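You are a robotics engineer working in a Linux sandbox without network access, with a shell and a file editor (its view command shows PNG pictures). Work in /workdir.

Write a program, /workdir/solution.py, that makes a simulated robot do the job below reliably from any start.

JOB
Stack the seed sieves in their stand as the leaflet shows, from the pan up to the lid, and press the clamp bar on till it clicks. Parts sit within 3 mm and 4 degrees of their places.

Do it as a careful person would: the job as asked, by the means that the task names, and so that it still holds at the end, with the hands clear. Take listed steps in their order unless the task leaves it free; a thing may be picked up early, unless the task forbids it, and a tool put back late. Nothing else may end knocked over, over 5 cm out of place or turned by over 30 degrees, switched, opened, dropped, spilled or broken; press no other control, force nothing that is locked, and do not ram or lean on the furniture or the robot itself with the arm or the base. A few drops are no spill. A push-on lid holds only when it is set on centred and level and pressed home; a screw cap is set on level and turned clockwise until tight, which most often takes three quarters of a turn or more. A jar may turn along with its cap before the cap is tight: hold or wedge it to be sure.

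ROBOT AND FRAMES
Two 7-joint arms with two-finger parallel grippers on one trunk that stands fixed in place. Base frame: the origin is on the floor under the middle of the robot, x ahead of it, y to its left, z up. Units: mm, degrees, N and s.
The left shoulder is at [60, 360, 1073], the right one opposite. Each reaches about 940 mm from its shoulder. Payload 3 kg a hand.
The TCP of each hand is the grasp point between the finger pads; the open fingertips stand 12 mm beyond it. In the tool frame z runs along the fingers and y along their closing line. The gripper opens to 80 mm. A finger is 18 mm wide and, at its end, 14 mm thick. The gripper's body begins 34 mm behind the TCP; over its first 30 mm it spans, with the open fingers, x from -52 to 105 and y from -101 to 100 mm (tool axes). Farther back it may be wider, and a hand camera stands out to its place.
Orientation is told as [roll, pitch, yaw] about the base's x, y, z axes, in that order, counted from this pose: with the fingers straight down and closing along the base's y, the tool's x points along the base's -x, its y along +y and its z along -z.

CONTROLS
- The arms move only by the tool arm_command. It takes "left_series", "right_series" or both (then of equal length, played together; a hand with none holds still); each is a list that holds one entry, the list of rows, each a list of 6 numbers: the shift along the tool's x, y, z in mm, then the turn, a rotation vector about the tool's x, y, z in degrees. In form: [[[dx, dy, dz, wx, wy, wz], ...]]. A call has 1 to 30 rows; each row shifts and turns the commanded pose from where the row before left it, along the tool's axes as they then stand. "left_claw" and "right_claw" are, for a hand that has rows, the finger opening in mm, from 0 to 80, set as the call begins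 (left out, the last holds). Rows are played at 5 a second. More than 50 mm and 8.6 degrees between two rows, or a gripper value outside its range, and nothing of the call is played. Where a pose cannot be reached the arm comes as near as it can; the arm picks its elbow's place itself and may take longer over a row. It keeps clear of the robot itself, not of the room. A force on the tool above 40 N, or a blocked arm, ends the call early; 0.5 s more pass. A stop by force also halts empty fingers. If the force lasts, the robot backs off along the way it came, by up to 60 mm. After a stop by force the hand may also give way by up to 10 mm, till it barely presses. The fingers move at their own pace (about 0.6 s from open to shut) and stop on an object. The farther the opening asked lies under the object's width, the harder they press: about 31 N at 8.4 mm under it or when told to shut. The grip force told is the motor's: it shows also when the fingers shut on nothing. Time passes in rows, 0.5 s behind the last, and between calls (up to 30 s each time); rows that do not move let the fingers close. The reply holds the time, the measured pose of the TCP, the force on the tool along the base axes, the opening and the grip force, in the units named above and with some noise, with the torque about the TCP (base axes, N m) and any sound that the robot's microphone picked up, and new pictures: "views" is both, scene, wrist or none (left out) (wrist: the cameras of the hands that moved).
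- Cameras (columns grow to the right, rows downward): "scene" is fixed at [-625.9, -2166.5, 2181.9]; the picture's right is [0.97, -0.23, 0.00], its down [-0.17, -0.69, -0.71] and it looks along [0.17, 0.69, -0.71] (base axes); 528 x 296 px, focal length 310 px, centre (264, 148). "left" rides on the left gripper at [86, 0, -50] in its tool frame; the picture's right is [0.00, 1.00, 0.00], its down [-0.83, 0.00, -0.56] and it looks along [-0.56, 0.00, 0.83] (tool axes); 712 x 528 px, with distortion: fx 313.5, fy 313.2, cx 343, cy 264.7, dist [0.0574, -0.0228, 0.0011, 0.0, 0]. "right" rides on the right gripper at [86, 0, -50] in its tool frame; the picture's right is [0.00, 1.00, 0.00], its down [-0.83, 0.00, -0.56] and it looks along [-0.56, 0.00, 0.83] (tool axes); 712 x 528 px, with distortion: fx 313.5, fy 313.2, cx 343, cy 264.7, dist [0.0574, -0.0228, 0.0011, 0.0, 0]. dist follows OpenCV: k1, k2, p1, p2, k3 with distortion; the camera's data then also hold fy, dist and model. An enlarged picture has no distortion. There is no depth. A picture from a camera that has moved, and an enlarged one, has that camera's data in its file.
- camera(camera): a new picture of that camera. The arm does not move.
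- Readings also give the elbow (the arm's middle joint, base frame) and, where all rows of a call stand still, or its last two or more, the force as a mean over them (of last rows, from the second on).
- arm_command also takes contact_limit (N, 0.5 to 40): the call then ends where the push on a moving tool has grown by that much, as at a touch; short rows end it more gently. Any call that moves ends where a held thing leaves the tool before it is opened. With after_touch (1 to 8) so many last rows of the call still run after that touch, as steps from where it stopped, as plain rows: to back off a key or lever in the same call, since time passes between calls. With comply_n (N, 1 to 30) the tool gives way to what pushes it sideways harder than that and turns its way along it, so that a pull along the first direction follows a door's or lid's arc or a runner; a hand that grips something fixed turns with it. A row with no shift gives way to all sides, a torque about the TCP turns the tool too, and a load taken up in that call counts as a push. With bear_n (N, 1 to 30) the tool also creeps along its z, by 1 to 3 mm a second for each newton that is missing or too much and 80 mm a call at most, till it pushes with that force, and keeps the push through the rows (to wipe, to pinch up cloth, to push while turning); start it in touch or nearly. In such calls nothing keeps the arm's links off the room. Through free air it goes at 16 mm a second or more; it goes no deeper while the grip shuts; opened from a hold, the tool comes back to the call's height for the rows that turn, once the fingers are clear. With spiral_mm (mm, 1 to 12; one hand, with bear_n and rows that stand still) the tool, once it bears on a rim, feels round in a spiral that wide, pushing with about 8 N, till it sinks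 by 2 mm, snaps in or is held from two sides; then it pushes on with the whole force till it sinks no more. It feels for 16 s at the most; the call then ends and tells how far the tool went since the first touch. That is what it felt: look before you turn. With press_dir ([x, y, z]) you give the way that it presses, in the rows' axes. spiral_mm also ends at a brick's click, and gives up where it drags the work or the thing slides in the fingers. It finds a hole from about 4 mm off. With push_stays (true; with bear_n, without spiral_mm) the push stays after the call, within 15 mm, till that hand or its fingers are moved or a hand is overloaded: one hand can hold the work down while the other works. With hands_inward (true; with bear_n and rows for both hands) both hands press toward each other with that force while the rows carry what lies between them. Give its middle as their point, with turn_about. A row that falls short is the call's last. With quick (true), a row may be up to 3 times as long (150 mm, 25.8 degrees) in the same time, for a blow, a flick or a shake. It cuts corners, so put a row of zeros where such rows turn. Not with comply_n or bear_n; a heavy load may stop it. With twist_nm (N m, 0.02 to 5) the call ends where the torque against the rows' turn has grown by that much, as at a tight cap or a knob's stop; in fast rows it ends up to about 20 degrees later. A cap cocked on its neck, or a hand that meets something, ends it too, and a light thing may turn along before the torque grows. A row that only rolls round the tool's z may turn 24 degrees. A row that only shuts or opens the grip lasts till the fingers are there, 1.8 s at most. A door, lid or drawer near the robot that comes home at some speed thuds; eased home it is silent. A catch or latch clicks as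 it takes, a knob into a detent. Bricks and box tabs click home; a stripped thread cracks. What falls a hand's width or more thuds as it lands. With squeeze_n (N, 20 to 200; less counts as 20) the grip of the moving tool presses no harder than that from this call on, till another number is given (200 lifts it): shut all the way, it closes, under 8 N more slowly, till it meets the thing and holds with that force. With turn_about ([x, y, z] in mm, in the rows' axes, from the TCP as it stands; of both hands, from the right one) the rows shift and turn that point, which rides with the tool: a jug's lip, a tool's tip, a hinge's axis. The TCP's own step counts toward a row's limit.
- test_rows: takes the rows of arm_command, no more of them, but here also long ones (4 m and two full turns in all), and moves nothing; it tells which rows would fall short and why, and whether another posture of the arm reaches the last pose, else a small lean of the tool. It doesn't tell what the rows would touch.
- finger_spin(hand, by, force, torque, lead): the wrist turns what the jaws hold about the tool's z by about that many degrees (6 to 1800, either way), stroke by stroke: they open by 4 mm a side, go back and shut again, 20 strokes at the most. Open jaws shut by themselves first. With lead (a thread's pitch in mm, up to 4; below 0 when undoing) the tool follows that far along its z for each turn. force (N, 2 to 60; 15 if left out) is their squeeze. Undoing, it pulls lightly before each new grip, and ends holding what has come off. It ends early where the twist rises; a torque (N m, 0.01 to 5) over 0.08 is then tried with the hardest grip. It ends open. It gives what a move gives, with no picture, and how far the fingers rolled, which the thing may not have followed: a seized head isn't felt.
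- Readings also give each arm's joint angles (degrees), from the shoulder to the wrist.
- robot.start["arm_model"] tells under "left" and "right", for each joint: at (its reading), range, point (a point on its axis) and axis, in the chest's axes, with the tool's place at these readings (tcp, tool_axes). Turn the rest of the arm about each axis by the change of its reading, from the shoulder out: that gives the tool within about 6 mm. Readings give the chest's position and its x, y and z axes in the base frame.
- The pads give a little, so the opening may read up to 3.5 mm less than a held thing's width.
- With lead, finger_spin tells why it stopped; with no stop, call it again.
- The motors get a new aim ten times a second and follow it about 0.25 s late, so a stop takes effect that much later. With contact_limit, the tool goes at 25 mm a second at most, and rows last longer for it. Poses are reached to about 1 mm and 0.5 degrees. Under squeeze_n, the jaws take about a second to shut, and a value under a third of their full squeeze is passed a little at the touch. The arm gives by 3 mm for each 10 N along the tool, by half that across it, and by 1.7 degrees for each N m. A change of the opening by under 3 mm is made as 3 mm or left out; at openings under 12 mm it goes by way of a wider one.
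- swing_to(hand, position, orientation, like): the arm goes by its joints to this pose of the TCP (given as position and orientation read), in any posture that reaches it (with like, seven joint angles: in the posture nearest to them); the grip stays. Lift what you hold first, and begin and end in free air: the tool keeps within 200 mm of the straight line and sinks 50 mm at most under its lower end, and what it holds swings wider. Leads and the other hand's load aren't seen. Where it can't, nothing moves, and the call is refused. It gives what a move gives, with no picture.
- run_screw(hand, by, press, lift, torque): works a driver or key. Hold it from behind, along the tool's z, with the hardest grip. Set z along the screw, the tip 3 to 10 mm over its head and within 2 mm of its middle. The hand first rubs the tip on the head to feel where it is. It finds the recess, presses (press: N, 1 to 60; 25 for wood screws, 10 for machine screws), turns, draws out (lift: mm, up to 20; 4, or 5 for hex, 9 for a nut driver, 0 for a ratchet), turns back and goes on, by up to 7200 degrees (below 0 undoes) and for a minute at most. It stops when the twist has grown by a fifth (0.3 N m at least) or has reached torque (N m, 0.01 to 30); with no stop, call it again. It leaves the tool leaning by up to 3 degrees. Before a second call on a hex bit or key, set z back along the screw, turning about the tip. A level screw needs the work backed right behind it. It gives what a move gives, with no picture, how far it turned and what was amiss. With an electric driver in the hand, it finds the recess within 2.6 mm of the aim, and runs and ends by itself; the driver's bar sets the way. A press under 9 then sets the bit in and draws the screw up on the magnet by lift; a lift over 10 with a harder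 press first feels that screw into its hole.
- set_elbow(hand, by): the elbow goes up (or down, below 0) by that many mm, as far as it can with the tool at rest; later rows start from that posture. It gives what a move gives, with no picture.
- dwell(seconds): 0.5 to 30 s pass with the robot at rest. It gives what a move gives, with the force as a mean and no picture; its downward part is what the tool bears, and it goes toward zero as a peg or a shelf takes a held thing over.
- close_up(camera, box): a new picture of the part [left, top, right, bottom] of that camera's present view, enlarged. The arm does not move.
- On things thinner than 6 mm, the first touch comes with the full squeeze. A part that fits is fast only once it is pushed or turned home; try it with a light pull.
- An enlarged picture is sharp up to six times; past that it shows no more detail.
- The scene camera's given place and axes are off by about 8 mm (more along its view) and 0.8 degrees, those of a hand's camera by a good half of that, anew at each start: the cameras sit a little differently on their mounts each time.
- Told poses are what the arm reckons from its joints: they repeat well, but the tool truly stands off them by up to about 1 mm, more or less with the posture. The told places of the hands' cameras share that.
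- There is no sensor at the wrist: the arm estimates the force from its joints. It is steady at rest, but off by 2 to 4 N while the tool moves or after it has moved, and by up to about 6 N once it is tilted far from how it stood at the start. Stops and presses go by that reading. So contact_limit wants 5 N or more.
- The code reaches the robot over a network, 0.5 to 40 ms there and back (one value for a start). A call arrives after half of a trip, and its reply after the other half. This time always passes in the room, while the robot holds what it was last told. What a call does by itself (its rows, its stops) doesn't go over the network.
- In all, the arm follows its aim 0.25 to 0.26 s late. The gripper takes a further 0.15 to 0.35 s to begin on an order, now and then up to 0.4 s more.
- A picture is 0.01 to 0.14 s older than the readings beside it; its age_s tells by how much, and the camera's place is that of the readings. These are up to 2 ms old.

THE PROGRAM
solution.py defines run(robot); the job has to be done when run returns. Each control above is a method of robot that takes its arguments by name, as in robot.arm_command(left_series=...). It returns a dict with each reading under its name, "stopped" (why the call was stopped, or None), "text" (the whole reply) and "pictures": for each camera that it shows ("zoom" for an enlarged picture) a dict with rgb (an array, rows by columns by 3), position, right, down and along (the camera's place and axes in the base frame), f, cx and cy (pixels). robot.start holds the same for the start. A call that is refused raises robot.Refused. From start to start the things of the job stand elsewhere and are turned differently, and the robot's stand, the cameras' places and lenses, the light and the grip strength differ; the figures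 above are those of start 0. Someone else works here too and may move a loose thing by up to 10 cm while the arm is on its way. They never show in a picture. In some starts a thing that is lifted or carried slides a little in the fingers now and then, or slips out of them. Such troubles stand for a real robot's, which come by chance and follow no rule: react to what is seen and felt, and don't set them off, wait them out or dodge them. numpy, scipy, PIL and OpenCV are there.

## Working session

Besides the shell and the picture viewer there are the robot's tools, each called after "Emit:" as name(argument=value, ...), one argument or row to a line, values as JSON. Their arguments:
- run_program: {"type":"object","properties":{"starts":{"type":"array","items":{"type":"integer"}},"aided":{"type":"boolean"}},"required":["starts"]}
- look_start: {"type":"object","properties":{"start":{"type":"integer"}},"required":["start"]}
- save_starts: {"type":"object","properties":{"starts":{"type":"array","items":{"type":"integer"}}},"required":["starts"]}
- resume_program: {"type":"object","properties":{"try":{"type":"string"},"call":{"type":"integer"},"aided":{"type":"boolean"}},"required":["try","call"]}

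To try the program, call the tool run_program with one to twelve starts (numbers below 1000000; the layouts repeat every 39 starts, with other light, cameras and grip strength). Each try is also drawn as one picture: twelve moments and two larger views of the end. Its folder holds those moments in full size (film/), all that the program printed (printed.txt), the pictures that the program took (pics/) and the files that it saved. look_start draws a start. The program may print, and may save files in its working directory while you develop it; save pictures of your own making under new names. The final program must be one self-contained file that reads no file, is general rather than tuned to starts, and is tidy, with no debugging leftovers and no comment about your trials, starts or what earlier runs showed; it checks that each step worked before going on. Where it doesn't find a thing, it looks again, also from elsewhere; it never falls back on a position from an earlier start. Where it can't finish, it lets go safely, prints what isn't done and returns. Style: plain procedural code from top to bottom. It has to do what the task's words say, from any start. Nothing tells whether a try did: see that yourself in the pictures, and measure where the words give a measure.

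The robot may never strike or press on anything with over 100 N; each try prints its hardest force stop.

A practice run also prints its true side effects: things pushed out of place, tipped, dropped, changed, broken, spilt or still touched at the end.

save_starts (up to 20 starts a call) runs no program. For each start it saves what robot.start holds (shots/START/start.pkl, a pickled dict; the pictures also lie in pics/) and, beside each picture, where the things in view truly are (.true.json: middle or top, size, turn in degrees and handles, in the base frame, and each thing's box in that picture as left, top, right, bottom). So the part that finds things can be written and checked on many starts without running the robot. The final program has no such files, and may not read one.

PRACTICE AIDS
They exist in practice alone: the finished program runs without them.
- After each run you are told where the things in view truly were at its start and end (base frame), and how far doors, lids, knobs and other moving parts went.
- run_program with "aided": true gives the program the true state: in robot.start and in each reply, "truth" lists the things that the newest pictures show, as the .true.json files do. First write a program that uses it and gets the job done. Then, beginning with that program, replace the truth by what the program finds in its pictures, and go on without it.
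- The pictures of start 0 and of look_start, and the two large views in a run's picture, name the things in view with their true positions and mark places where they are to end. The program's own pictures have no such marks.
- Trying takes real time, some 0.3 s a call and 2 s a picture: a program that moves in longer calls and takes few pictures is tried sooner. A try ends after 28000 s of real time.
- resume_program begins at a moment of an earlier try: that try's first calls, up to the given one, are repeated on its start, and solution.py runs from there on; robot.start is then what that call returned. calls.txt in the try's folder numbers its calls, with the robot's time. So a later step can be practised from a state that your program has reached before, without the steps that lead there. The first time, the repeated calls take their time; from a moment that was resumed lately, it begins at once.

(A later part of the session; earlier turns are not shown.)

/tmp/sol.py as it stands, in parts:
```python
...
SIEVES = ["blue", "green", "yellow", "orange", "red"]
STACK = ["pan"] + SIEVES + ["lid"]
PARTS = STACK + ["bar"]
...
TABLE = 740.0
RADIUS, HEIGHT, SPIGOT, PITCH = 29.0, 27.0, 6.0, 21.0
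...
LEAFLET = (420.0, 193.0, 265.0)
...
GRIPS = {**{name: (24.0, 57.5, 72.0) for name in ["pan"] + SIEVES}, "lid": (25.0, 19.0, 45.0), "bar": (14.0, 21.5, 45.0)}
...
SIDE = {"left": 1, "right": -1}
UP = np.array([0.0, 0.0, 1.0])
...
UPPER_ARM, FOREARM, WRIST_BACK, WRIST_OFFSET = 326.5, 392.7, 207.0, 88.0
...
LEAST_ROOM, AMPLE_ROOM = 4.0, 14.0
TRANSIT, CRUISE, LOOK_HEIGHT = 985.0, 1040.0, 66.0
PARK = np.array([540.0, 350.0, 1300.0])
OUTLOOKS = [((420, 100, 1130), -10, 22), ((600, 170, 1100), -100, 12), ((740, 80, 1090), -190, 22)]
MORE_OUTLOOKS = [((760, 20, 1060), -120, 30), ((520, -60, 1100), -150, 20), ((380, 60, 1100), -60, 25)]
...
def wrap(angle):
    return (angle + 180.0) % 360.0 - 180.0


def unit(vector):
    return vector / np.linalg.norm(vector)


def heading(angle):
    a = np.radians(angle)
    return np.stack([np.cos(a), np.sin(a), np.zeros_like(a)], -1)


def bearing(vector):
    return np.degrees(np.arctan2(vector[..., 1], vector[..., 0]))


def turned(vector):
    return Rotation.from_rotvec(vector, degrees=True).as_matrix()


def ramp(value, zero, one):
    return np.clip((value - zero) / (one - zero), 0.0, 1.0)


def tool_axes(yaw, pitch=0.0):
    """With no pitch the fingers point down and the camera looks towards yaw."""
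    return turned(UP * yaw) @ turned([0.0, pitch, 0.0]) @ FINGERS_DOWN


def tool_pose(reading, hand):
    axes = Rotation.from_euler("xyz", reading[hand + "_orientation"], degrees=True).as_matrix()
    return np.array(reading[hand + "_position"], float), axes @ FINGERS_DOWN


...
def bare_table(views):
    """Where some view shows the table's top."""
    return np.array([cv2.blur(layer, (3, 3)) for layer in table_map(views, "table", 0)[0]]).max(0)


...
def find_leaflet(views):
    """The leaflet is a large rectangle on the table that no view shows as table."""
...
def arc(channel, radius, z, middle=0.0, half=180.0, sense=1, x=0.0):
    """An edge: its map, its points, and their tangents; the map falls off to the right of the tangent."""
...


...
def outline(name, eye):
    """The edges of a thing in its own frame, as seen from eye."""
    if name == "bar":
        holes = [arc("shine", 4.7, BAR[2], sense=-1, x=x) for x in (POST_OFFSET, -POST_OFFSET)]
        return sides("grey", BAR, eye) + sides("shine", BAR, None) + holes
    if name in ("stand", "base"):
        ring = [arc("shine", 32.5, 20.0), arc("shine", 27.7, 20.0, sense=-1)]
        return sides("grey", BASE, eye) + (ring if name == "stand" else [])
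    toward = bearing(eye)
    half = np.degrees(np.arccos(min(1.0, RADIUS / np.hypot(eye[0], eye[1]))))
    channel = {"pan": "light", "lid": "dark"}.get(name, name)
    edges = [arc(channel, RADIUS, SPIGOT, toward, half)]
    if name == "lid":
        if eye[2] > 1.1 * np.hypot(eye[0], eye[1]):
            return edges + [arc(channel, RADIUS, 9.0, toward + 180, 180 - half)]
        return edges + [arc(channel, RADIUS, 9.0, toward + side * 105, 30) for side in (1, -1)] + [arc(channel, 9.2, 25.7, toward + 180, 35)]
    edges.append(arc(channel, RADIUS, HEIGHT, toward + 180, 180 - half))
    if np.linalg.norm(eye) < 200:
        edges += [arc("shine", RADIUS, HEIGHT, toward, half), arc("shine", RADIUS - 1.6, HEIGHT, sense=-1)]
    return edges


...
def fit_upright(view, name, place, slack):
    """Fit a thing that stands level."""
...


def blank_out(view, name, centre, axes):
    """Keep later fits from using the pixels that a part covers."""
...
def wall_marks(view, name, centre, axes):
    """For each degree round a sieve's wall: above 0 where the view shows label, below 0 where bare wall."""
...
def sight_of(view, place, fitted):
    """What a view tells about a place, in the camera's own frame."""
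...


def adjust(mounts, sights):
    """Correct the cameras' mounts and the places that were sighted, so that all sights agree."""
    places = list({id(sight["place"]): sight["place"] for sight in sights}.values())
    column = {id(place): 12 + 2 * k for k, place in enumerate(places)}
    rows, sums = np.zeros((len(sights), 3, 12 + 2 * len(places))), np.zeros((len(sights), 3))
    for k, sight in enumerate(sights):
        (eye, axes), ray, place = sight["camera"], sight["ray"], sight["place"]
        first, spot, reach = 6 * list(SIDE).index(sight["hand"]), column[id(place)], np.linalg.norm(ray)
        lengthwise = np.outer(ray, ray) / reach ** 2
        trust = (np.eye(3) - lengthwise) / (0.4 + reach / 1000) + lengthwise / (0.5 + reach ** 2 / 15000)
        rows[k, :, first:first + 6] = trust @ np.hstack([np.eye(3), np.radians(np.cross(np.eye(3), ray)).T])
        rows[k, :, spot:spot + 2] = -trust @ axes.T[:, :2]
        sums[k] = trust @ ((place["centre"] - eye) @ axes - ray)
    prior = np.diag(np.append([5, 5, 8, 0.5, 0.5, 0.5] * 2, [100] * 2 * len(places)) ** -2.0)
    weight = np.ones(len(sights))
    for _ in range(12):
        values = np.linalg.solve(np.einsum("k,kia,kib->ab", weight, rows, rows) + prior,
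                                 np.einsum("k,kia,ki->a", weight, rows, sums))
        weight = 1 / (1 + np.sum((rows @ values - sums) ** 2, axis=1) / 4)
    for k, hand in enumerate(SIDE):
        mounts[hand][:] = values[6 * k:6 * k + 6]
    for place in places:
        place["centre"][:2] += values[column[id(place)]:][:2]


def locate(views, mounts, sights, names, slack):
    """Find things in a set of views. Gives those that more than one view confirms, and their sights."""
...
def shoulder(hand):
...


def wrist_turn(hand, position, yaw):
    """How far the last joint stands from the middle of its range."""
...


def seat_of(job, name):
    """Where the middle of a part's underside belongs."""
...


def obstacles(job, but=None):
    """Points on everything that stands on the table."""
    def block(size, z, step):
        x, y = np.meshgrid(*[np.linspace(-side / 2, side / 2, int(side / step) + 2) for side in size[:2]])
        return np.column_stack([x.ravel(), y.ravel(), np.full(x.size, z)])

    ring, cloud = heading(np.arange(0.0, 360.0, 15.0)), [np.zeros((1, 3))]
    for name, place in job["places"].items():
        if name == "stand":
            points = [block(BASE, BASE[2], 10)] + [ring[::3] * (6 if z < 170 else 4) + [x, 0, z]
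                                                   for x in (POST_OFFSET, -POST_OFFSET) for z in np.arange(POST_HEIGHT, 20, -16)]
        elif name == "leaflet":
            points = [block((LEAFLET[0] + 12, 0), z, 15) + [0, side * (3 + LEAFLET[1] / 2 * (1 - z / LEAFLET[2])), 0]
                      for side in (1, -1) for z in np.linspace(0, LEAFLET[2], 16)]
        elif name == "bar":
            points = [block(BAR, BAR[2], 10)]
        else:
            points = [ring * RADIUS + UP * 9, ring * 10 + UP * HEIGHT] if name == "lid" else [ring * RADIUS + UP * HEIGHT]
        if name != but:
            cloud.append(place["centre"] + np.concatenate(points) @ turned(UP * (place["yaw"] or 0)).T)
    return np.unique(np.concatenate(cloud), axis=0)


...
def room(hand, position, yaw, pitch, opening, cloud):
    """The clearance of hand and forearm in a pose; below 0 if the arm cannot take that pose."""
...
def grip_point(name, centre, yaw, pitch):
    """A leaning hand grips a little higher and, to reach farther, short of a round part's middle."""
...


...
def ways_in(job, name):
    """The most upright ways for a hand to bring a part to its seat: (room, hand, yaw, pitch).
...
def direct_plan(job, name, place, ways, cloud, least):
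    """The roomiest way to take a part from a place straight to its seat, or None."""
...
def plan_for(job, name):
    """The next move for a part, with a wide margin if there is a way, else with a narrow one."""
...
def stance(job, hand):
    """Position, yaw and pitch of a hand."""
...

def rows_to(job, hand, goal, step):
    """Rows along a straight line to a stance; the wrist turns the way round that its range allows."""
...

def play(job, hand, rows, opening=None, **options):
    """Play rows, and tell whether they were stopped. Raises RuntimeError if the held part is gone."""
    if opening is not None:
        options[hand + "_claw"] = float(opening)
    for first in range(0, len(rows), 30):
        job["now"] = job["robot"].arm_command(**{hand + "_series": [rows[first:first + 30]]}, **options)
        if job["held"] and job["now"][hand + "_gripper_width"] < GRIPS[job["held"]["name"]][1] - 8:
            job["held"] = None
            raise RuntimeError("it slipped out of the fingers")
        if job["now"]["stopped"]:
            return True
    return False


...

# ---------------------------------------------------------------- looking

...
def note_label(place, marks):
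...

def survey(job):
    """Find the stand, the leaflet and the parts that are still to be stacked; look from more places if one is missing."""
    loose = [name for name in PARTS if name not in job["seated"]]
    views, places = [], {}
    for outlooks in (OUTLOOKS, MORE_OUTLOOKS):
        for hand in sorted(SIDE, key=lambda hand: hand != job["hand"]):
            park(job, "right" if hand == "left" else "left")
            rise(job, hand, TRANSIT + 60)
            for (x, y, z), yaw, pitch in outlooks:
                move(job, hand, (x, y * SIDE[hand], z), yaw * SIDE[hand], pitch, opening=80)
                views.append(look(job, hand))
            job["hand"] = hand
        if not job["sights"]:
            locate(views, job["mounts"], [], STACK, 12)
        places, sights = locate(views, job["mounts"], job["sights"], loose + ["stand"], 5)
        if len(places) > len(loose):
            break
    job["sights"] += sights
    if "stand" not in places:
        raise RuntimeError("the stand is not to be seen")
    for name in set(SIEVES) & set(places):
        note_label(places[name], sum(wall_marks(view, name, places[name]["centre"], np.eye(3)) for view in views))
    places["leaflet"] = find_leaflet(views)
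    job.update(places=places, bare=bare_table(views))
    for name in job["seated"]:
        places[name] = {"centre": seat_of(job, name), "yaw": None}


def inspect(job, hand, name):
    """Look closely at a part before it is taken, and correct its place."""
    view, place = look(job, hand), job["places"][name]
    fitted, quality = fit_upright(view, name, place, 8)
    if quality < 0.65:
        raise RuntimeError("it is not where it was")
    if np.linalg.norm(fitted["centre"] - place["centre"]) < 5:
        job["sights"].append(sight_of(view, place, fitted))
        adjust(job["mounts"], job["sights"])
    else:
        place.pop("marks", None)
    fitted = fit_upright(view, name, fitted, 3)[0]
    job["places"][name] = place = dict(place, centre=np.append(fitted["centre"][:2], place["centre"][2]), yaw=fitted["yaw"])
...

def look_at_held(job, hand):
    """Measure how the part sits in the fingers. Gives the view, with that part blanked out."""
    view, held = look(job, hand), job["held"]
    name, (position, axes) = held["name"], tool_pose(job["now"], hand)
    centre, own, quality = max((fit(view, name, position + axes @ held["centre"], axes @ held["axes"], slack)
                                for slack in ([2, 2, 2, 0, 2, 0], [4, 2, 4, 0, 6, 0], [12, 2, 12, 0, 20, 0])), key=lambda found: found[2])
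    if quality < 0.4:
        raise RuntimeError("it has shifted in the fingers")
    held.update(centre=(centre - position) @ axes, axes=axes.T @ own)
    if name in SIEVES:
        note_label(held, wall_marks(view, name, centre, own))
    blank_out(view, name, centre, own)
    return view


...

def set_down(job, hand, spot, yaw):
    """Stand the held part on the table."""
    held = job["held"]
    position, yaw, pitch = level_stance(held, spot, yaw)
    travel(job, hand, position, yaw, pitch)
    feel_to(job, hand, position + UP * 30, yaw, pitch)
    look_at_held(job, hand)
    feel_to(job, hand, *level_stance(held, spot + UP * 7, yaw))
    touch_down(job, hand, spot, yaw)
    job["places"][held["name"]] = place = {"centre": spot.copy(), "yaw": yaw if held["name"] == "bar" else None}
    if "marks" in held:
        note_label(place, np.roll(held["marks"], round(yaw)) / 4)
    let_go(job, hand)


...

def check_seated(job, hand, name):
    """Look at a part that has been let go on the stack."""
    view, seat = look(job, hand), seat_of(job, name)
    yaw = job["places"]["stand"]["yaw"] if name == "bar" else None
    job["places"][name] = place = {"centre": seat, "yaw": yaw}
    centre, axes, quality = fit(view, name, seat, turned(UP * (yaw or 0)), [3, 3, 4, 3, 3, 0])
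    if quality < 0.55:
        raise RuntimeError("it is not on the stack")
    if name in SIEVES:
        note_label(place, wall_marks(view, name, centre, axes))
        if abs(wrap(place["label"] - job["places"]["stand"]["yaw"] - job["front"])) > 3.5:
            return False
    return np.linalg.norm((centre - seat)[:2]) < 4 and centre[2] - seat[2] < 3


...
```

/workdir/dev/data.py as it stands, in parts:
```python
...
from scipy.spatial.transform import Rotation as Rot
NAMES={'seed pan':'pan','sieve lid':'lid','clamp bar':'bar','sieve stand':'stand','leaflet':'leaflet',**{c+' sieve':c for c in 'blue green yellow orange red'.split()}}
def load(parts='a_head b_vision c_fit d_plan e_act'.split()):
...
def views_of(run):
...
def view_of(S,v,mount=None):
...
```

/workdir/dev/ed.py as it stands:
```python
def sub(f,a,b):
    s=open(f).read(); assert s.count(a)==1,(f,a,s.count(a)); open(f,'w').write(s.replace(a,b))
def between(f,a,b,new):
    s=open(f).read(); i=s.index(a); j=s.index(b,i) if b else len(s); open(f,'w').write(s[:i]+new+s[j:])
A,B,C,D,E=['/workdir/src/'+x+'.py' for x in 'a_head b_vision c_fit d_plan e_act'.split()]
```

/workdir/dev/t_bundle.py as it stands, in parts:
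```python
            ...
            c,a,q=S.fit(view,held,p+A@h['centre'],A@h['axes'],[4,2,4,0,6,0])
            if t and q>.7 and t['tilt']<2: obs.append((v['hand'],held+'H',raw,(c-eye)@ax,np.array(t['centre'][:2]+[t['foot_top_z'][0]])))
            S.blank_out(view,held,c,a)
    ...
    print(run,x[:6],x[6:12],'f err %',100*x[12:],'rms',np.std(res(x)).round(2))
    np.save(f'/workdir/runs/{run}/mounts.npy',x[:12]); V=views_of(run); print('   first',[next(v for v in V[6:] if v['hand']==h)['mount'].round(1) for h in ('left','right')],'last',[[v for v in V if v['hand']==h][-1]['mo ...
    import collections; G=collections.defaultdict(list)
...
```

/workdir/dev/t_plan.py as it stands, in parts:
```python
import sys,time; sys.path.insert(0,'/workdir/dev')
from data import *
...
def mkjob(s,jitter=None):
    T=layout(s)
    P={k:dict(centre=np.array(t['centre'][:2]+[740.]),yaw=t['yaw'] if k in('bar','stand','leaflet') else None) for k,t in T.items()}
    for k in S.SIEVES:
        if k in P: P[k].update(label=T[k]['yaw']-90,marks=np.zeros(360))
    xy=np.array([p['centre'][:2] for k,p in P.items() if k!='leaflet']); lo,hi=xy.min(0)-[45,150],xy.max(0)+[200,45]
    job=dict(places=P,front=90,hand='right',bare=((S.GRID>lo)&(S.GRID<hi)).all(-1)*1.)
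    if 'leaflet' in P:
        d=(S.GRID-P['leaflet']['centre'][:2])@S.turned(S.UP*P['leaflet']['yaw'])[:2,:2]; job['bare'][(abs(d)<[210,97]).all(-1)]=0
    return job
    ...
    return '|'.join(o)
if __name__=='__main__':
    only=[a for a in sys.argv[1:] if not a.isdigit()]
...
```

```bash
cd /workdir && PYTHONPATH=dev python3 - <<'EOF'
from ed import *
sub(D,'block((LEAFLET[0] + 12, 0), z, 15)','block((LEAFLET[0] + 12, 0), z, 10)')
between(E,'def play','# ---------------------------------------------------------------- looking','''def heed(job, reply):
    """Keep a reply, and tell whether the move was stopped. Raises RuntimeError if the held part is gone."""
    job["now"] = reply
    if job["held"] and reply[job["hand"] + "_gripper_width"] < GRIPS[job["held"]["name"]][1] - 8:
        job["held"] = None
        raise RuntimeError("it slipped out of the fingers")
    return bool(reply["stopped"])


def move(job, hand, position, yaw, pitch, step=25.0, **options):
    """Go along a straight line to a stance, and tell whether the move was stopped."""
    rows = rows_to(job, hand, (position, yaw, pitch), step)
    return any(heed(job, job["robot"].arm_command(**{hand + "_series": [rows[first:first + 30]]}, **options))
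               for first in range(0, len(rows), 30))


def set_jaws(job, hand, opening):
    if abs(job["now"][hand + "_gripper_width"] - opening) > 2:
        heed(job, job["robot"].arm_command(**{hand + "_series": [[[0.0] * 6]], hand + "_claw": opening}))
    return job["now"][hand + "_gripper_width"]


def settle(job, hand, position, yaw, pitch, within=0.7, **options):
    """Go to a stance that is close by, and make up for what the arm falls short."""
    for _ in range(4):
        at, now_yaw, now_pitch = stance(job, hand)
        if max(np.linalg.norm(at - position), abs(wrap(now_yaw - yaw)), abs(now_pitch - pitch)) < within:
            return
        move(job, hand, position, yaw, pitch, step=15.0, **options)
    if np.linalg.norm(stance(job, hand)[0] - position) > within + 3:
        raise RuntimeError("the hand did not get there")


def feel_to(job, hand, position, yaw, pitch):
    """Go among the things on the table, slowly, so that an unexpected touch stops the hand."""
    for limit in (9.0, 12.0):
        if not move(job, hand, position, yaw, pitch, step=45.0, contact_limit=limit):
            return
    raise RuntimeError("something is in the hand's way")


def rise(job, hand, height):
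    position, yaw, pitch = stance(job, hand)
    if position[2] < height - 10:
        move(job, hand, np.append(position[:2], height), yaw, pitch)


def swing(job, hand, position, yaw, pitch):
    """Go high over the table to a stance, or as far out towards it as is easy, ending with the elbow up."""
    rise(job, hand, CRUISE)
    out = (position - WRIST_BACK * tool_axes(yaw, pitch)[:, 2] - shoulder(hand)) * [1, 1, 0]
    reach = min(np.linalg.norm(out), 740.0)
    position, lean = position - out + unit(out) * reach, (reach - 550) / 5
    posture = [-SIDE[hand] * bearing(out), lean, 0, 118 - 1.3 * lean, 0, 60, SIDE[hand] * wrist_turn(hand, position, yaw) - 45]
    try:
        stopped = heed(job, job["robot"].swing_to(hand=hand, position=position.tolist(), like=np.array(posture).tolist(),
                                                  orientation=[0.0, float(pitch), float(wrap(yaw))]))
    except job["robot"].Refused:
        stopped = move(job, hand, position, yaw, pitch)
    if stopped:
        raise RuntimeError("something is in the arm's way")


def park(job, hand):
    spot = PARK * [1, SIDE[hand], 1]
    if np.linalg.norm(stance(job, hand)[0] - spot) > 20:
        swing(job, hand, spot, -90.0 * SIDE[hand], 0.0)


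def change_to(job, hand):
    """Work with one hand, and keep the other out of its way."""
    park(job, "right" if hand == "left" else "left")
    job["hand"] = hand


def travel(job, hand, position, yaw, pitch):
    """Go over everything on the table to a stance above a position."""
    change_to(job, hand)
    at, now_yaw, now_pitch = stance(job, hand)
    if max(np.linalg.norm((at - position)[:2]), abs(wrap(now_yaw - yaw)), abs(now_pitch - pitch)) > 4:
        swing(job, hand, np.append(position[:2], CRUISE), yaw, pitch)
        settle(job, hand, np.append(position[:2], TRANSIT), yaw, pitch, within=2.0)


''')
between(E,'def survey',None,'''def survey(job):
    """Find the stand, the leaflet and the parts that are still to be stacked; look from more places if one is missing."""
    loose = [name for name in PARTS if name not in job["seated"]]
    views = []
    for outlooks in (OUTLOOKS, MORE_OUTLOOKS):
        for hand in sorted(SIDE, key=lambda hand: hand != job["hand"]):
            change_to(job, hand)
            for (x, y, z), yaw, pitch in outlooks:
                swing(job, hand, np.array([x, y * SIDE[hand], z], float), yaw * SIDE[hand], pitch)
                set_jaws(job, hand, 80.0)
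                views.append(look(job, hand))
        if not job["sights"]:
            locate(views, job["mounts"], [], STACK, 12)
        places, sights = locate(views, job["mounts"], job["sights"], loose + ["stand"], 5)
        if len(places) > len(loose):
            break
    job["sights"] += sights
    if "stand" not in places:
        raise RuntimeError("the stand is not to be seen")
    for name in set(SIEVES) & set(places):
        note_label(places[name], sum(wall_marks(view, name, places[name]["centre"], np.eye(3)) for view in views))
    places["leaflet"] = find_leaflet(views)
    job.update(places=places, bare=bare_table(views))


def inspect(job, hand, name, slack):
    """Look closely at a part that stands on the table, and correct its place and the camera's mount."""
    view, place = look(job, hand), job["places"][name]
    fitted, quality = fit_upright(view, name, place, slack)
    if quality < 0.55:
        raise RuntimeError("it is not where it was")
    if np.linalg.norm((fitted["centre"] - place["centre"])[:2]) > 5:
        place = {"centre": np.append(fitted["centre"][:2], TABLE), "yaw": fitted["yaw"]}
    job["sights"].append(sight_of(view, place, fitted))
    adjust(job["mounts"], job["sights"])
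    fitted = fit_upright(view, name, fitted, 3)[0]
    job["places"][name] = place = dict(place, centre=np.append(fitted["centre"][:2], TABLE), yaw=fitted["yaw"])
    if name in SIEVES:
        note_label(place, wall_marks(view, name, fitted["centre"], np.eye(3)))


def look_at_held(job, hand):
    """Measure how the part sits in the fingers, where it may have slid. Gives the view, with that part blanked out."""
    view, held = look(job, hand), job["held"]
    name, (position, tool) = held["name"], tool_pose(job["now"], hand)
    slack = [1.5, 1.5, 2, 0, 2 if name in SIEVES else 0.5, 0]
    fits = [fit(view, name, position + tool @ (held["centre"] + UP * slide), tool @ held["axes"], slack) for slide in (0, 4, 8, 12, -4)]
    centre, axes, quality = fits[np.argmax([found[2] - 0.02 * k for k, found in enumerate(fits)])]
    if quality < 0.3:
        raise RuntimeError("it has shifted in the fingers")
    held.update(centre=(centre - position) @ tool, axes=tool.T @ axes)
    if name in SIEVES:
        note_label(held, wall_marks(view, name, centre, axes))
    blank_out(view, name, centre, axes)
    return view


def check_stand(job, view):
    """Make sure that the stand is where it was, and let the view add to what is known of it."""
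    stand = job["places"]["stand"]
    fitted, quality = fit_upright(view, "base" if job["seated"] else "stand", stand, 6)
    if quality < 0.4 or np.linalg.norm((fitted["centre"] - stand["centre"])[:2]) > 7:
        raise RuntimeError("the stand is not where it was")
    job["sights"].append(sight_of(view, stand, fitted))
    adjust(job["mounts"], job["sights"])


def seat_seen(job, view, name):
    """Where to seat a part: in the one below, and as near to the stand's axis as the play between them allows."""
    seat = seat_of(job, name)
    fitted, quality = fit_upright(view, "base" if job["seated"] else "stand", job["places"]["stand"], 3)
    if quality > 0.5:
        seat[:2] = fitted["centre"][:2]
    if name in SIEVES[1:] + ["lid"]:
        fitted, quality = fit_upright(view, job["seated"][-1], {"centre": seat - UP * PITCH, "yaw": None}, 3)
        off = (fitted["centre"] - seat) * [1, 1, 0]
        if quality > 0.55:
            seat += off * ramp(1.0 / np.linalg.norm(off), 1.0, 0.0)
    return seat


def look_at_stack(job, hand, name):
    """Find a part that lies on the stack. Gives its place, and whether that is right."""
    view, seat, stand = look(job, hand), seat_of(job, name), job["places"]["stand"]
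    level = turned(UP * stand["yaw"])
    centre, axes, quality = fit(view, "footed pan" if name == "pan" else name, seat, level, [3, 3, 3, 3, 3, 0])
    if quality < 0.7:
        centre, axes, quality = max([(centre, axes, quality + 0.1)] + [
            fit(view, name, seat + UP * 4, turned(8 * heading(way)) @ level, [4, 4, 4, 8, 8, 0]) for way in np.arange(0.0, 360.0, 60.0)
        ], key=lambda found: found[2])
    if quality < 0.5:
        raise RuntimeError("it is not to be seen")
    place = {"centre": centre, "yaw": stand["yaw"] if name == "bar" else None}
    right = np.linalg.norm((centre - seat)[:2]) < 4 and centre[2] - seat[2] < 3 and axes[2, 2] > np.cos(np.radians(4))
    if name in SIEVES:
        note_label(place, np.roll(wall_marks(view, name, centre, axes), round(stand["yaw"])))
        right &= abs(wrap(place["label"] - stand["yaw"] - job["front"])) < 3.5
    return place, right


# ---------------------------------------------------------------- handling

def hover(job, hand, point, yaw, pitch, opening):
    """Bring the open hand to where it looks down on a point."""
    travel(job, hand, point, yaw, pitch)
    set_jaws(job, hand, opening)
    feel_to(job, hand, point + UP * LOOK_HEIGHT, yaw, pitch)


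def approach(job, name):
    """Bring a hand over a part, planning anew until a close look bears the plan out."""
    plan = None
    for _ in range(5):
        last, plan = plan, plan_for(job, name)
        if plan is None:
            raise RuntimeError("no hand can get at it")
        if last and last["hand"] == plan["hand"] and abs(wrap(last["yaw"] - plan["yaw"])) + abs(last["pitch"] - plan["pitch"]) < 20:
            break
        hover(job, plan["hand"], plan["point"], plan["yaw"], plan["pitch"], 0.0 if "end" in plan else GRIPS[name][2])
        inspect(job, plan["hand"], name, 8)
    return plan


def reach_down(job, hand, point, yaw, pitch, opening):
    travel(job, hand, point, yaw, pitch)
    set_jaws(job, hand, opening)
    feel_to(job, hand, point + UP * 25, yaw, pitch)
    settle(job, hand, point + UP * 25, yaw, pitch, within=1.2)
    feel_to(job, hand, point, yaw, pitch)


def shove(job, plan):
    """Slide a part over the table with the shut fingertips."""
    hand, yaw, pitch = plan["hand"], plan["yaw"], plan["pitch"]
    reach_down(job, hand, plan["point"], yaw, pitch, 0.0)
    job["places"] = None
    move(job, hand, plan["end"], yaw, pitch, contact_limit=14.0)
    move(job, hand, stance(job, hand)[0] - 4 * unit(plan["end"] - plan["point"]), yaw, pitch)


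def grip(job, hand, name, place):
    """Close the fingers on a part that lies between them."""
    _, width, opening = GRIPS[name]
    if abs(set_jaws(job, hand, 0.0) - width) > 4:
        set_jaws(job, hand, opening)
        raise RuntimeError("the fingers did not close on it")
    (position, tool), yaw = tool_pose(job["now"], hand), stance(job, hand)[1]
    job["held"] = {"name": name, "centre": (place["centre"] - position) @ tool * [1, 0, 1],
                   "axes": tool.T @ turned(UP * yaw), "from": stance(job, hand)}
    if name in SIEVES:
        note_label(job["held"], np.roll(place["marks"], -round(yaw)) / 4)


def level_stance(held, centre, yaw):
    """The stance in which the held part is level, with its underside at centre."""
    up = held["axes"][:, 2]
    pitch = np.degrees(np.arctan2(up[0], -up[2]))
    return centre - tool_axes(yaw, pitch) @ held["centre"], yaw, pitch


def touch_down(job, hand, centre, yaw):
    """Lower the held part till it rests. Gives how far above centre it did."""
    position, yaw, pitch = level_stance(job["held"], centre, yaw)
    for _ in range(2):
        move(job, hand, position - UP * 4, yaw, pitch, step=1.5, contact_limit=6.0)
        left = stance(job, hand)[0][2] - position[2]
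        if left < 2 or job["now"][hand + "_ft_force"][2] > 4:
            break
    return left


def let_go(job, hand):
    name, job["held"] = job["held"]["name"], None
    set_jaws(job, hand, GRIPS[name][2])
    rise(job, hand, stance(job, hand)[0][2] + LOOK_HEIGHT)


def set_down(job, hand, spot, yaw):
    """Stand the held part on the table."""
    held = job["held"]
    travel(job, hand, *level_stance(held, spot, yaw))
    feel_to(job, hand, *level_stance(held, spot + UP * 18, yaw))
    touch_down(job, hand, spot, yaw)
    job["places"][held["name"]] = place = {"centre": spot.copy(), "yaw": yaw if held["name"] == "bar" else None}
    if "marks" in held:
        note_label(place, np.roll(held["marks"], round(yaw)) / 4)
    let_go(job, hand)


def put_back(job):
    """Return the held part to where it was taken from."""
    hand, (position, yaw, pitch) = job["hand"], job["held"]["from"]
    travel(job, hand, position, yaw, pitch)
    move(job, hand, position + UP * 15, yaw, pitch, contact_limit=9.0)
    move(job, hand, position - UP * 3, yaw, pitch, step=2.0, contact_limit=6.0)
    let_go(job, hand)


def line_up(job, hand, name, gap):
    """Hold the part level at a gap over its seat, going by views that show both. Gives the seat and the yaw."""
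    held, stand = job["held"], job["places"]["stand"]
    seat, yaw = seat_of(job, name), stance(job, hand)[1]
    feel_to(job, hand, *level_stance(held, seat + UP * (gap + 8), yaw))
    for _ in range(3):
        seat = seat_seen(job, look_at_held(job, hand), name)
        if name in SIEVES:
            yaw = stand["yaw"] + job["front"] - held["label"]
        elif name == "bar":
            yaw += wrap(2 * (stand["yaw"] - yaw)) / 2
        if room(hand, *level_stance(held, seat, yaw), GRIPS[name][2], obstacles(job, but=name)) < 0:
            raise RuntimeError("the hand has no room to seat it")
        goal, (position, now_yaw, now_pitch) = level_stance(held, seat + UP * gap, yaw), stance(job, hand)
        settle(job, hand, *goal, contact_limit=9.0)
        if max(np.linalg.norm((goal[0] - position)[:2]), abs(wrap(now_yaw - yaw)) / 2, abs(now_pitch - goal[2]) / 2) < 2.5:
            break
    return seat, yaw


def nest(job, hand, name):
    """Lower the held part into the one below; if it will not go in, that one is to be looked at again."""
    for shift in (0.0, 2.0, -2.0):
        seat, yaw = line_up(job, hand, name, SPIGOT + 4)
        if touch_down(job, hand, seat + heading(yaw) * shift, yaw) < SPIGOT / 2:
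            return
    del job["seated"][-1:]
    raise RuntimeError("it does not go in")


def clamp(job, hand):
    """Lower the bar on to the pins and press it until it clicks."""
    for shift in (0.0, 1.0, -1.0):
        seat, yaw = line_up(job, hand, "bar", 21)
        if touch_down(job, hand, seat + heading(yaw) * shift + UP * 4, yaw) < 8:
            position, yaw, pitch = stance(job, hand)
            move(job, hand, position - UP * 22, yaw, pitch, step=0.8, contact_limit=32.0)
            if "snap" in str(job["now"].get("heard")):
                return
    raise RuntimeError("it does not click")


def fetch(job, name):
    """Bring a part from the table over the stand, or else to where that can be done."""
    plan = approach(job, name)
    if "end" in plan:
        shove(job, plan)
        return
    hand = plan["hand"]
    reach_down(job, hand, plan["point"], plan["yaw"], plan["pitch"], GRIPS[name][2])
    inspect(job, hand, name, 4)
    grip(job, hand, name, job["places"].pop(name))
    if "spot" in plan:
        set_down(job, hand, plan["spot"], plan["put"])
        return
    travel(job, hand, *level_stance(job["held"], seat_of(job, name), plan["put"]))
    check_stand(job, look_at_held(job, hand))


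def review(job, name):
    """Look at the part on top of the stack: count it as seated, or take it up again."""
    hand = job["hand"]
    position, yaw, pitch = stance(job, hand)
    if np.linalg.norm((position - seat_of(job, name))[:2]) > 20:
        ways = ways_in(job, name)
        if not ways:
            raise RuntimeError("no hand can get at its seat")
        _, hand, yaw, pitch = max(ways)
        hover(job, hand, grip_point(name, seat_of(job, name), yaw, pitch), yaw, pitch, GRIPS[name][2])
    place, right = look_at_stack(job, hand, name)
    if right:
        job["seated"].append(name)
        return
    reach_down(job, hand, grip_point(name, place["centre"], yaw, pitch), yaw, pitch, GRIPS[name][2])
    grip(job, hand, name, place)


def choose_front(job):
    """The long side of the stand to which most labels can be turned in one go."""
    def merit(front):
        trial = dict(job, front=front)
        ways = {name: ways_in(trial, name) for name in SIEVES if name in job["places"]}
        return sum(5 * bool(own) + bool(direct_plan(trial, name, job["places"][name], own, obstacles(job, but=name), 2 * LEAST_ROOM))
                   for name, own in ways.items())

    return max((90.0, -90.0), key=merit)


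def next_move(job, name):
    """Do the next thing that a part needs. One that is not on the table is looked for on the stack."""
    if job["places"] is None:
        survey(job)
    job["front"] = job["front"] or choose_front(job)
    if name in job["places"]:
        fetch(job, name)
    else:
        review(job, name)
    if job["held"] and name == "bar":
        clamp(job, job["hand"])
        job["seated"].append(name)
    elif job["held"]:
        nest(job, job["hand"], name)
    if job["held"]:
        let_go(job, job["hand"])


def run(robot):
    job = {"robot": robot, "now": robot.start, "hand": "left", "held": None, "seated": [], "front": None,
           "places": None, "mounts": {hand: np.zeros(6) for hand in SIDE}, "sights": []}
    for hand in SIDE:
        rise(job, hand, CRUISE + 60)
    moves = []
    while len(job["seated"]) < len(PARTS) and moves.count(PARTS[len(job["seated"])]) < 14:
        moves.append(PARTS[len(job["seated"])])
        try:
            if job["held"]:
                put_back(job)
            next_move(job, moves[-1])
        except (RuntimeError, robot.Refused) as trouble:
            print(f"{moves[-1]}: {trouble}")
            job["places"] = None
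    if job["held"]:
        put_back(job)
    for hand in SIDE:
        park(job, hand)
    left = PARTS[len(job["seated"]):]
    print("Not in place: " + ", ".join(left) if left else "The sieves are stacked and the bar has clicked home.")
''')
sub(D,'''    """Points on everything that stands on the table."""''','''    """Points on everything that stands on the table or in the stand."""''')
sub(D,'''    for name, place in job["places"].items():
        if name == "stand":''','''    stacked = {name: {"centre": seat_of(job, name), "yaw": None} for name in job["seated"]}
    for name, place in {**job["places"], **stacked}.items():
        if name == "stand":''')
sub('dev/t_plan.py',"front=90,hand='right'","front=90,seated=[],hand='right'")
sub(C,'''    toward = bearing(eye)
    half = np.degrees(np.arccos(min(1.0, RADIUS / np.hypot(eye[0], eye[1]))))
    channel = {"pan": "light", "lid": "dark"}.get(name, name)
    edges = [arc(channel, RADIUS, SPIGOT, toward, half)]
    if name == "lid":
        if eye[2] > 1.1 * np.hypot(eye[0], eye[1]):
            return edges + [arc(channel, RADIUS, 9.0, toward + 180, 180 - half)]
        return edges + [arc(channel, RADIUS, 9.0, toward + side * 105, 30) for side in (1, -1)] + [arc(channel, 9.2, 25.7, toward + 180, 35)]
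''','''    toward = bearing(eye)
    half = np.degrees(np.arccos(min(1.0, RADIUS / np.hypot(eye[0], eye[1]))))
    channel = {"pan": "light", "footed pan": "light", "lid": "dark"}.get(name, name)
    edges = [arc("shine", 32.5, 0.0, toward, half) if name == "footed pan" else arc(channel, RADIUS, SPIGOT, toward, half)]
    if name == "lid":
        if eye[2] > 1.1 * np.hypot(eye[0], eye[1]):
            return edges + [arc(channel, RADIUS, 9.0, toward + 180, 180 - half)]
        return edges + [arc(channel, RADIUS, 9.0, toward + side * 95, 20) for side in (1, -1)]
''')
sub(C,'(np.eye(3) - lengthwise) / (0.4 + reach / 1000) + lengthwise / (0.5 + reach ** 2 / 15000)','(np.eye(3) - lengthwise) / (0.2 + reach / 200) + lengthwise / (0.5 + reach ** 2 / 15000)')
EOF
cat > dev/t_replay.py <<'EOF'
import sys,os,collections; sys.path.insert(0,'/workdir/dev')
from data import *
S=load(); np.set_printoptions(precision=1,suppress=True,linewidth=220)
for k in 'swing set_jaws change_to'.split(): setattr(S,k,lambda *a,**k:None)
S.find_leaflet=lambda views:dict(centre=np.zeros(3),yaw=0.)
under=lambda t:np.array(t['centre'][:2]+[t['centre'][2]-t['size'][2]/2 if t['name']!='sieve stand' else 740])
tunder=lambda t:np.array(t['centre'][:2]+[t['foot_top_z'][0]],float)
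def replay(run,R):
    V=views_of(run); it=iter(V); cur={}
    job=dict(hand='left',held=None,seated=[],front=90,places=None,mounts={h:np.zeros(6) for h in S.SIDE},sights=[])
    def look(job,hand):
        v=cur['q'].pop(0) if cur['q'] else None
        if v is None: raise StopIteration
        job['now']=v['reading']; cur['view']=view_of(S,v,job['mounts'][v['hand']]); return cur['view']
    S.look=look; i=0; fits=[]
    inner=S.fit
    def fit(view,name,c,a,slack): r=inner(view,name,c,a,slack); fits.append((name,r)); return r
    S.fit=fit
    true_m=np.load(f'runs/{run}/mounts.npy').reshape(2,6) if os.path.exists(f'runs/{run}/mounts.npy') else np.zeros((2,6))
    while i<len(V):
        v=V[i]; h=v['hand']; by=v['by']; job['seated']=list(v['seated']); n=S.PARTS[min(7,len(v['seated']))]; T=v['T']; cur['q']=[v]; i+=1; fits.clear(); tag=(run[4:],v['n'],n); job['hand']=h
        kind='pan' if n=='pan' else 'sieve' if n in S.SIEVES else n
        try:
            if 'survey' in by:
                while i<len(V) and 'survey' in V[i]['by']: cur['q'].append(V[i]); i+=1
                if job['places'] is None:
                    S.survey(job); R['survey mount'].append((tag,np.concatenate([job['mounts'][k][:3]-true_m[j][:3] for j,k in enumerate(S.SIDE)]),1))
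                    for k,p in job['places'].items():
                        if k in T and k!='leaflet': R['survey'].append((tag+(k,),(p['centre']-tunder(T[k]))[:2],1))
            elif n not in T: continue
            elif 'inspect' in by or 'take' in by:
                p=v['places'][n]; t=T[n]
                if np.linalg.norm(p['centre']-tunder(t))>6: continue
                if n not in job['places'] or np.linalg.norm(job['places'][n]['centre']-p['centre'])>6: job['places'][n]=dict(p)
                at='take' in by or by[-2]=='fetch'
                job['now']=v['reading']; S.inspect(job,h,n,4 if at else 8); A=S.turned(S.UP*S.stance(job,h)[1])
                R[('take ' if at else 'inspect ')+kind].append((tag,(fits[-1][1][0]-tunder(t))@A,fits[0][1][2]))
                if at:
                    S.set_jaws=lambda *a:S.GRIPS[n][1]; S.grip(job,h,n,job['places'][n]); R['mount'].append((tag,job['mounts'][h][:3]-true_m[list(S.SIDE).index(h)][:3],1))
            elif 'look_at_held' in by and job['held'] and job['held']['name']==n:
                view=S.look_at_held(job,h); p,tool=S.tool_pose(job['now'],h); A=S.turned(S.UP*S.stance(job,h)[1]); hc=p+tool@job['held']['centre']; up=tool@job['held']['axes'][:,2]
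                if T[n]['tilt']<3: R['held '+kind].append((tag,np.append((hc-tunder(T[n]))@A,np.degrees(up@A[:,0])),max(f[1][2] for f in fits)))
                fits.clear()
                if 'line_up' in by and 'stand' in T and T[n]['tilt']<3:
                    aim=S.seat_seen(job,view,n); ref=tunder(T['stand']); R['aim '+kind].append((tag,((aim-ref-hc+tunder(T[n]))@A)[:2],fits[0][1][2]))
                    R['base'].append((tag,(fits[0][1][0]-ref)@A,fits[0][1][2]))
                    if len(fits)>1 and fits[1][0] in T: R['below'].append((tag,(fits[1][1][0]-tunder(T[fits[1][0]]))@A,fits[1][1][2]))
                elif 'set_down' not in by and 'line_up' not in by: S.check_stand(job,view); R['stand'].append((tag,(job['places']['stand']['centre']-tunder(T['stand']))[:2],fits[0][1][2]))
            elif ('check_seated' in by or 'look_at_stack' in by) and n!='bar':
                job['front']=90 if n not in S.SIEVES or abs(S.wrap(T[n]['yaw']-90-job['places']['stand']['yaw']-90))<90 else -90
                place,right=S.look_at_stack(job,h,n); A=S.turned(S.UP*S.stance(job,h)[1]); c,a,q=next(f[1] for f in fits if f[1][0] is place['centre'])
                good=T[n]['tilt']<3 and T[n]['foot_top_z'][0]<S.seat_of(job,n)[2]+2
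                if good: R['seated '+kind].append((tag,np.concatenate([(c-tunder(T[n]))@A,np.degrees(a[:,2]@A)[:2]]),q))
                if n in S.SIEVES: R['label'].append((tag,np.array([S.wrap(place['label']-T[n]['yaw']+90),S.wrap(2*(T[n]['yaw']-T['stand']['yaw']))/2]),1))
                if right!=good or not good: print('  seated?',tag,right,'true tilt',T[n]['tilt'],'est',np.degrees(np.arccos(a[2,2])).round(1),'dz',(c-S.seat_of(job,n)),'err',c-tunder(T[n]),'q',round(q,2))
        except (RuntimeError,StopIteration) as e: print('  !!',tag,by[-2:],e,[(f[0],round(f[1][2],2)) for f in fits[:6]])
    S.fit=inner
def report(R):
    for k,L in sorted(R.items()):
        E=np.array([l[1] for l in L]); Q=np.array([l[2] for l in L]); w=np.argsort(-np.abs(E).max(1))[:2]
        print(f'{k:14s} n={len(L):3d} mean',E.mean(0),'sd',E.std(0),'q %.2f/%.2f'%(np.median(Q),Q.min()),'worst',*[f'{L[j][0][0][5:]}#{L[j][0][1]}{L[j][1]}' for j in w])
if __name__=='__main__':
    from multiprocessing import Pool
    def one(run):
        R=collections.defaultdict(list); replay(run,R); return dict(R)
    runs=[r for r in sorted(os.listdir('runs')) if r.startswith(tuple(sys.argv[1:])) and os.path.exists(f'runs/{r}/views.pkl')]
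    R=collections.defaultdict(list)
    with Pool(2) as p:
        for r in p.map(one,runs,1):
            for k,L in r.items(): R[k]+=L
    report(R); pickle.dump(dict(R),open('/tmp/R.pkl','wb'))
EOF
export OMP_NUM_THREADS=1; time python3 dev/t_replay.py 010 011
```

```text
aim bar        n= 15 mean [0.3 0.2] sd [1.  0.8] q 0.77/0.57 worst 80#357[1.9 0.5] 87#255[-1.8  0.9]
aim lid        n=  3 mean [ 0.1 -0.7] sd [0.5 0.8] q 0.65/0.64 worst 88#246[ 0.4 -1.5] 83#211[-0.6 -1. ]
aim pan        n= 14 mean [ 0.1 -0.1] sd [0.4 0.5] q 0.77/0.69 worst 83#31[ 0.9 -0.1] 88#30[ 0.5 -0.9]
aim sieve      n= 70 mean [ 0.9 -0.1] sd [0.7 0.8] q 0.84/0.62 worst 80#179[ 2.5 -0.6] 84#301[2.4 1. ]
base           n=102 mean [ 0.4 -0.1 -1.6] sd [0.8 0.6 0.9] q 0.83/0.57 worst 81#136[-0.6 -0.1 -3.1] 88#271[ 0.9 -0.9 -3. ]
below          n= 59 mean [-0.1 -0.  -0.1] sd [1.  0.9 1.4] q 0.76/0.29 worst 84#342[-2.8  1.7  3.7] 84#383[-2.2 -1.   3.6]
held bar       n= 26 mean [-0.1 -0.   0.4 -0. ] sd [0.7 0.6 0.5 0.3] q 0.69/0.50 worst 80#357[-1.  -0.4  1.9  0.7] 86#257[ 0.1 -1.5  0.6  0.2]
held lid       n=  8 mean [0.1 0.2 0.2 0.2] sd [0.6 0.5 0.9 0.8] q 0.60/0.46 worst 83#211[-0.6  0.2  1.8  2.1] 89#226[0.6 0.4 1.2 0.1]
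held pan       n= 26 mean [ 0.2  0.1  0.6 -0. ] sd [1.1 1.  0.5 0.4] q 0.79/0.49 worst 85#60[2.2 1.6 1.  0.7] 86#27[-1.1 -2.  -0.2 -0.1]
held sieve     n=152 mean [-0.2 -0.1  0.5 -0.4] sd [0.8 0.9 0.7 0.7] q 0.88/0.73 worst 84#213[ 0.1 -3.   0.5  0.1] 84#381[ 0.5 -2.8  0.4 -0.9]
inspect bar    n= 24 mean [-0.2  0.1 -0. ] sd [0.7 0.7 0.3] q 0.90/0.78 worst 80#288[-0.5  2.  -0.5] 79#246[-1.8  0.   0.1]
inspect lid    n= 15 mean [ 1.7 -0.1 -0.8] sd [1.3 0.8 0.9] q 0.95/0.90 worst 89#186[ 3.4  1.  -1.4] 86#193[ 3.2 -0.2 -2. ]
inspect pan    n= 17 mean [ 1.1  0.1 -0.9] sd [1.1 0.8 0.6] q 0.99/0.94 worst 85#52[3.8 0.6 0. ] 82#20[ 0.6  0.1 -2. ]
inspect sieve  n=124 mean [ 0.4  0.2 -0.8] sd [0.6 0.8 0.3] q 0.91/0.71 worst 87#64[ 2.3 -0.  -1. ] 81#41[ 1.2  1.3 -2.1]
label          n= 61 mean [-0.2  0.1] sd [1.4 1.4] q 1.00/1.00 worst 78#170[ 2. -3.] 85#106[ 2. -3.]
mount          n=115 mean [-0.1 -0.2 -0.5] sd [0.7 0.8 1. ] q 1.00/1.00 worst 85#55[1.1 3.  1.3] 80#91[ 0.7 -2.6 -2.5]
seated lid     n= 10 mean [ 0.1 -0.2 -0.2 -0.2  0.1] sd [0.6 0.7 0.5 0.4 0.3] q 0.94/0.63 worst 78#299[ 0.1 -1.7  0.7 -0.2 -0.2] 83#216[-0.4  0.1 -1.2  0.  -0.1]
seated pan     n= 13 mean [ 1.2  0.  -1.5 -0.3  0. ] sd [0.9 1.  0.5 0.4 0.2] q 0.78/0.77 worst 85#67[ 3.2  1.5 -1.4  0.1  0.2] 83#36[ 0.8 -0.6 -2.6 -0.9 -0.1]
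seated sieve   n= 60 mean [ 0.3 -0.1 -1.1  0.3  0. ] sd [0.7 0.7 0.5 0.4 0.3] q 0.90/0.76 worst 78#217[ 0.5 -1.1 -2.2  0.3 -0.6] 15#90[ 2.1  0.9 -0.9  0.5  0.3]
stand          n= 92 mean [ 0.1 -0.2] sd [0.6 0.6] q 0.83/0.60 worst 84#30[1.6 1.3] 81#116[-0.3 -1.4]
survey         n=117 mean [ 0.4 -0.1] sd [1.1 1. ] q 1.00/1.00 worst 84#5[1.1 3.6] 84#5[2.9 1.5]
survey mount   n= 13 mean [-0.1 -0.4  0.2 -0.3 -0.4  1. ] sd [1.  1.9 1.8 1.4 1.  1.9] q 1.00/1.00 worst 85#5[ 1.1  3.8  1.7 -0.   0.6  3.7] 84#5[-0.7 -3.2  0.7 -0.  -0.6  3.8]
take bar       n= 11 mean [-0.   0.1  0. ] sd [0.5 0.7 0.4] q 0.88/0.64 worst 80#291[-0.6  1.7 -0.5] 86#251[-0.9 -0.7  0.4]
take lid       n=  5 mean [-0.1  0.3  3.5] sd [0.6 0.6 0.7] q 0.59/0.56 worst 89#189[0.2 0.9 4.6] 88#238[-1.3  0.4  4.1]
take pan       n= 13 mean [ 0.4 -0.   0. ] sd [1.3 1.  0.3] q 0.92/0.79 worst 85#55[3.7 1.7 0.2] 78#23[ 0.1 -1.6  0.1]
take sieve     n= 86 mean [-0.4  0.1  0.2] sd [0.9 0.8 0.4] q 0.84/0.70 worst 80#91[-3.3  1.5  0.5] 84#420[-2.2  0.1  0.8]
real	1m48.162s
user	3m28.254s
sys	0m1.517s
```

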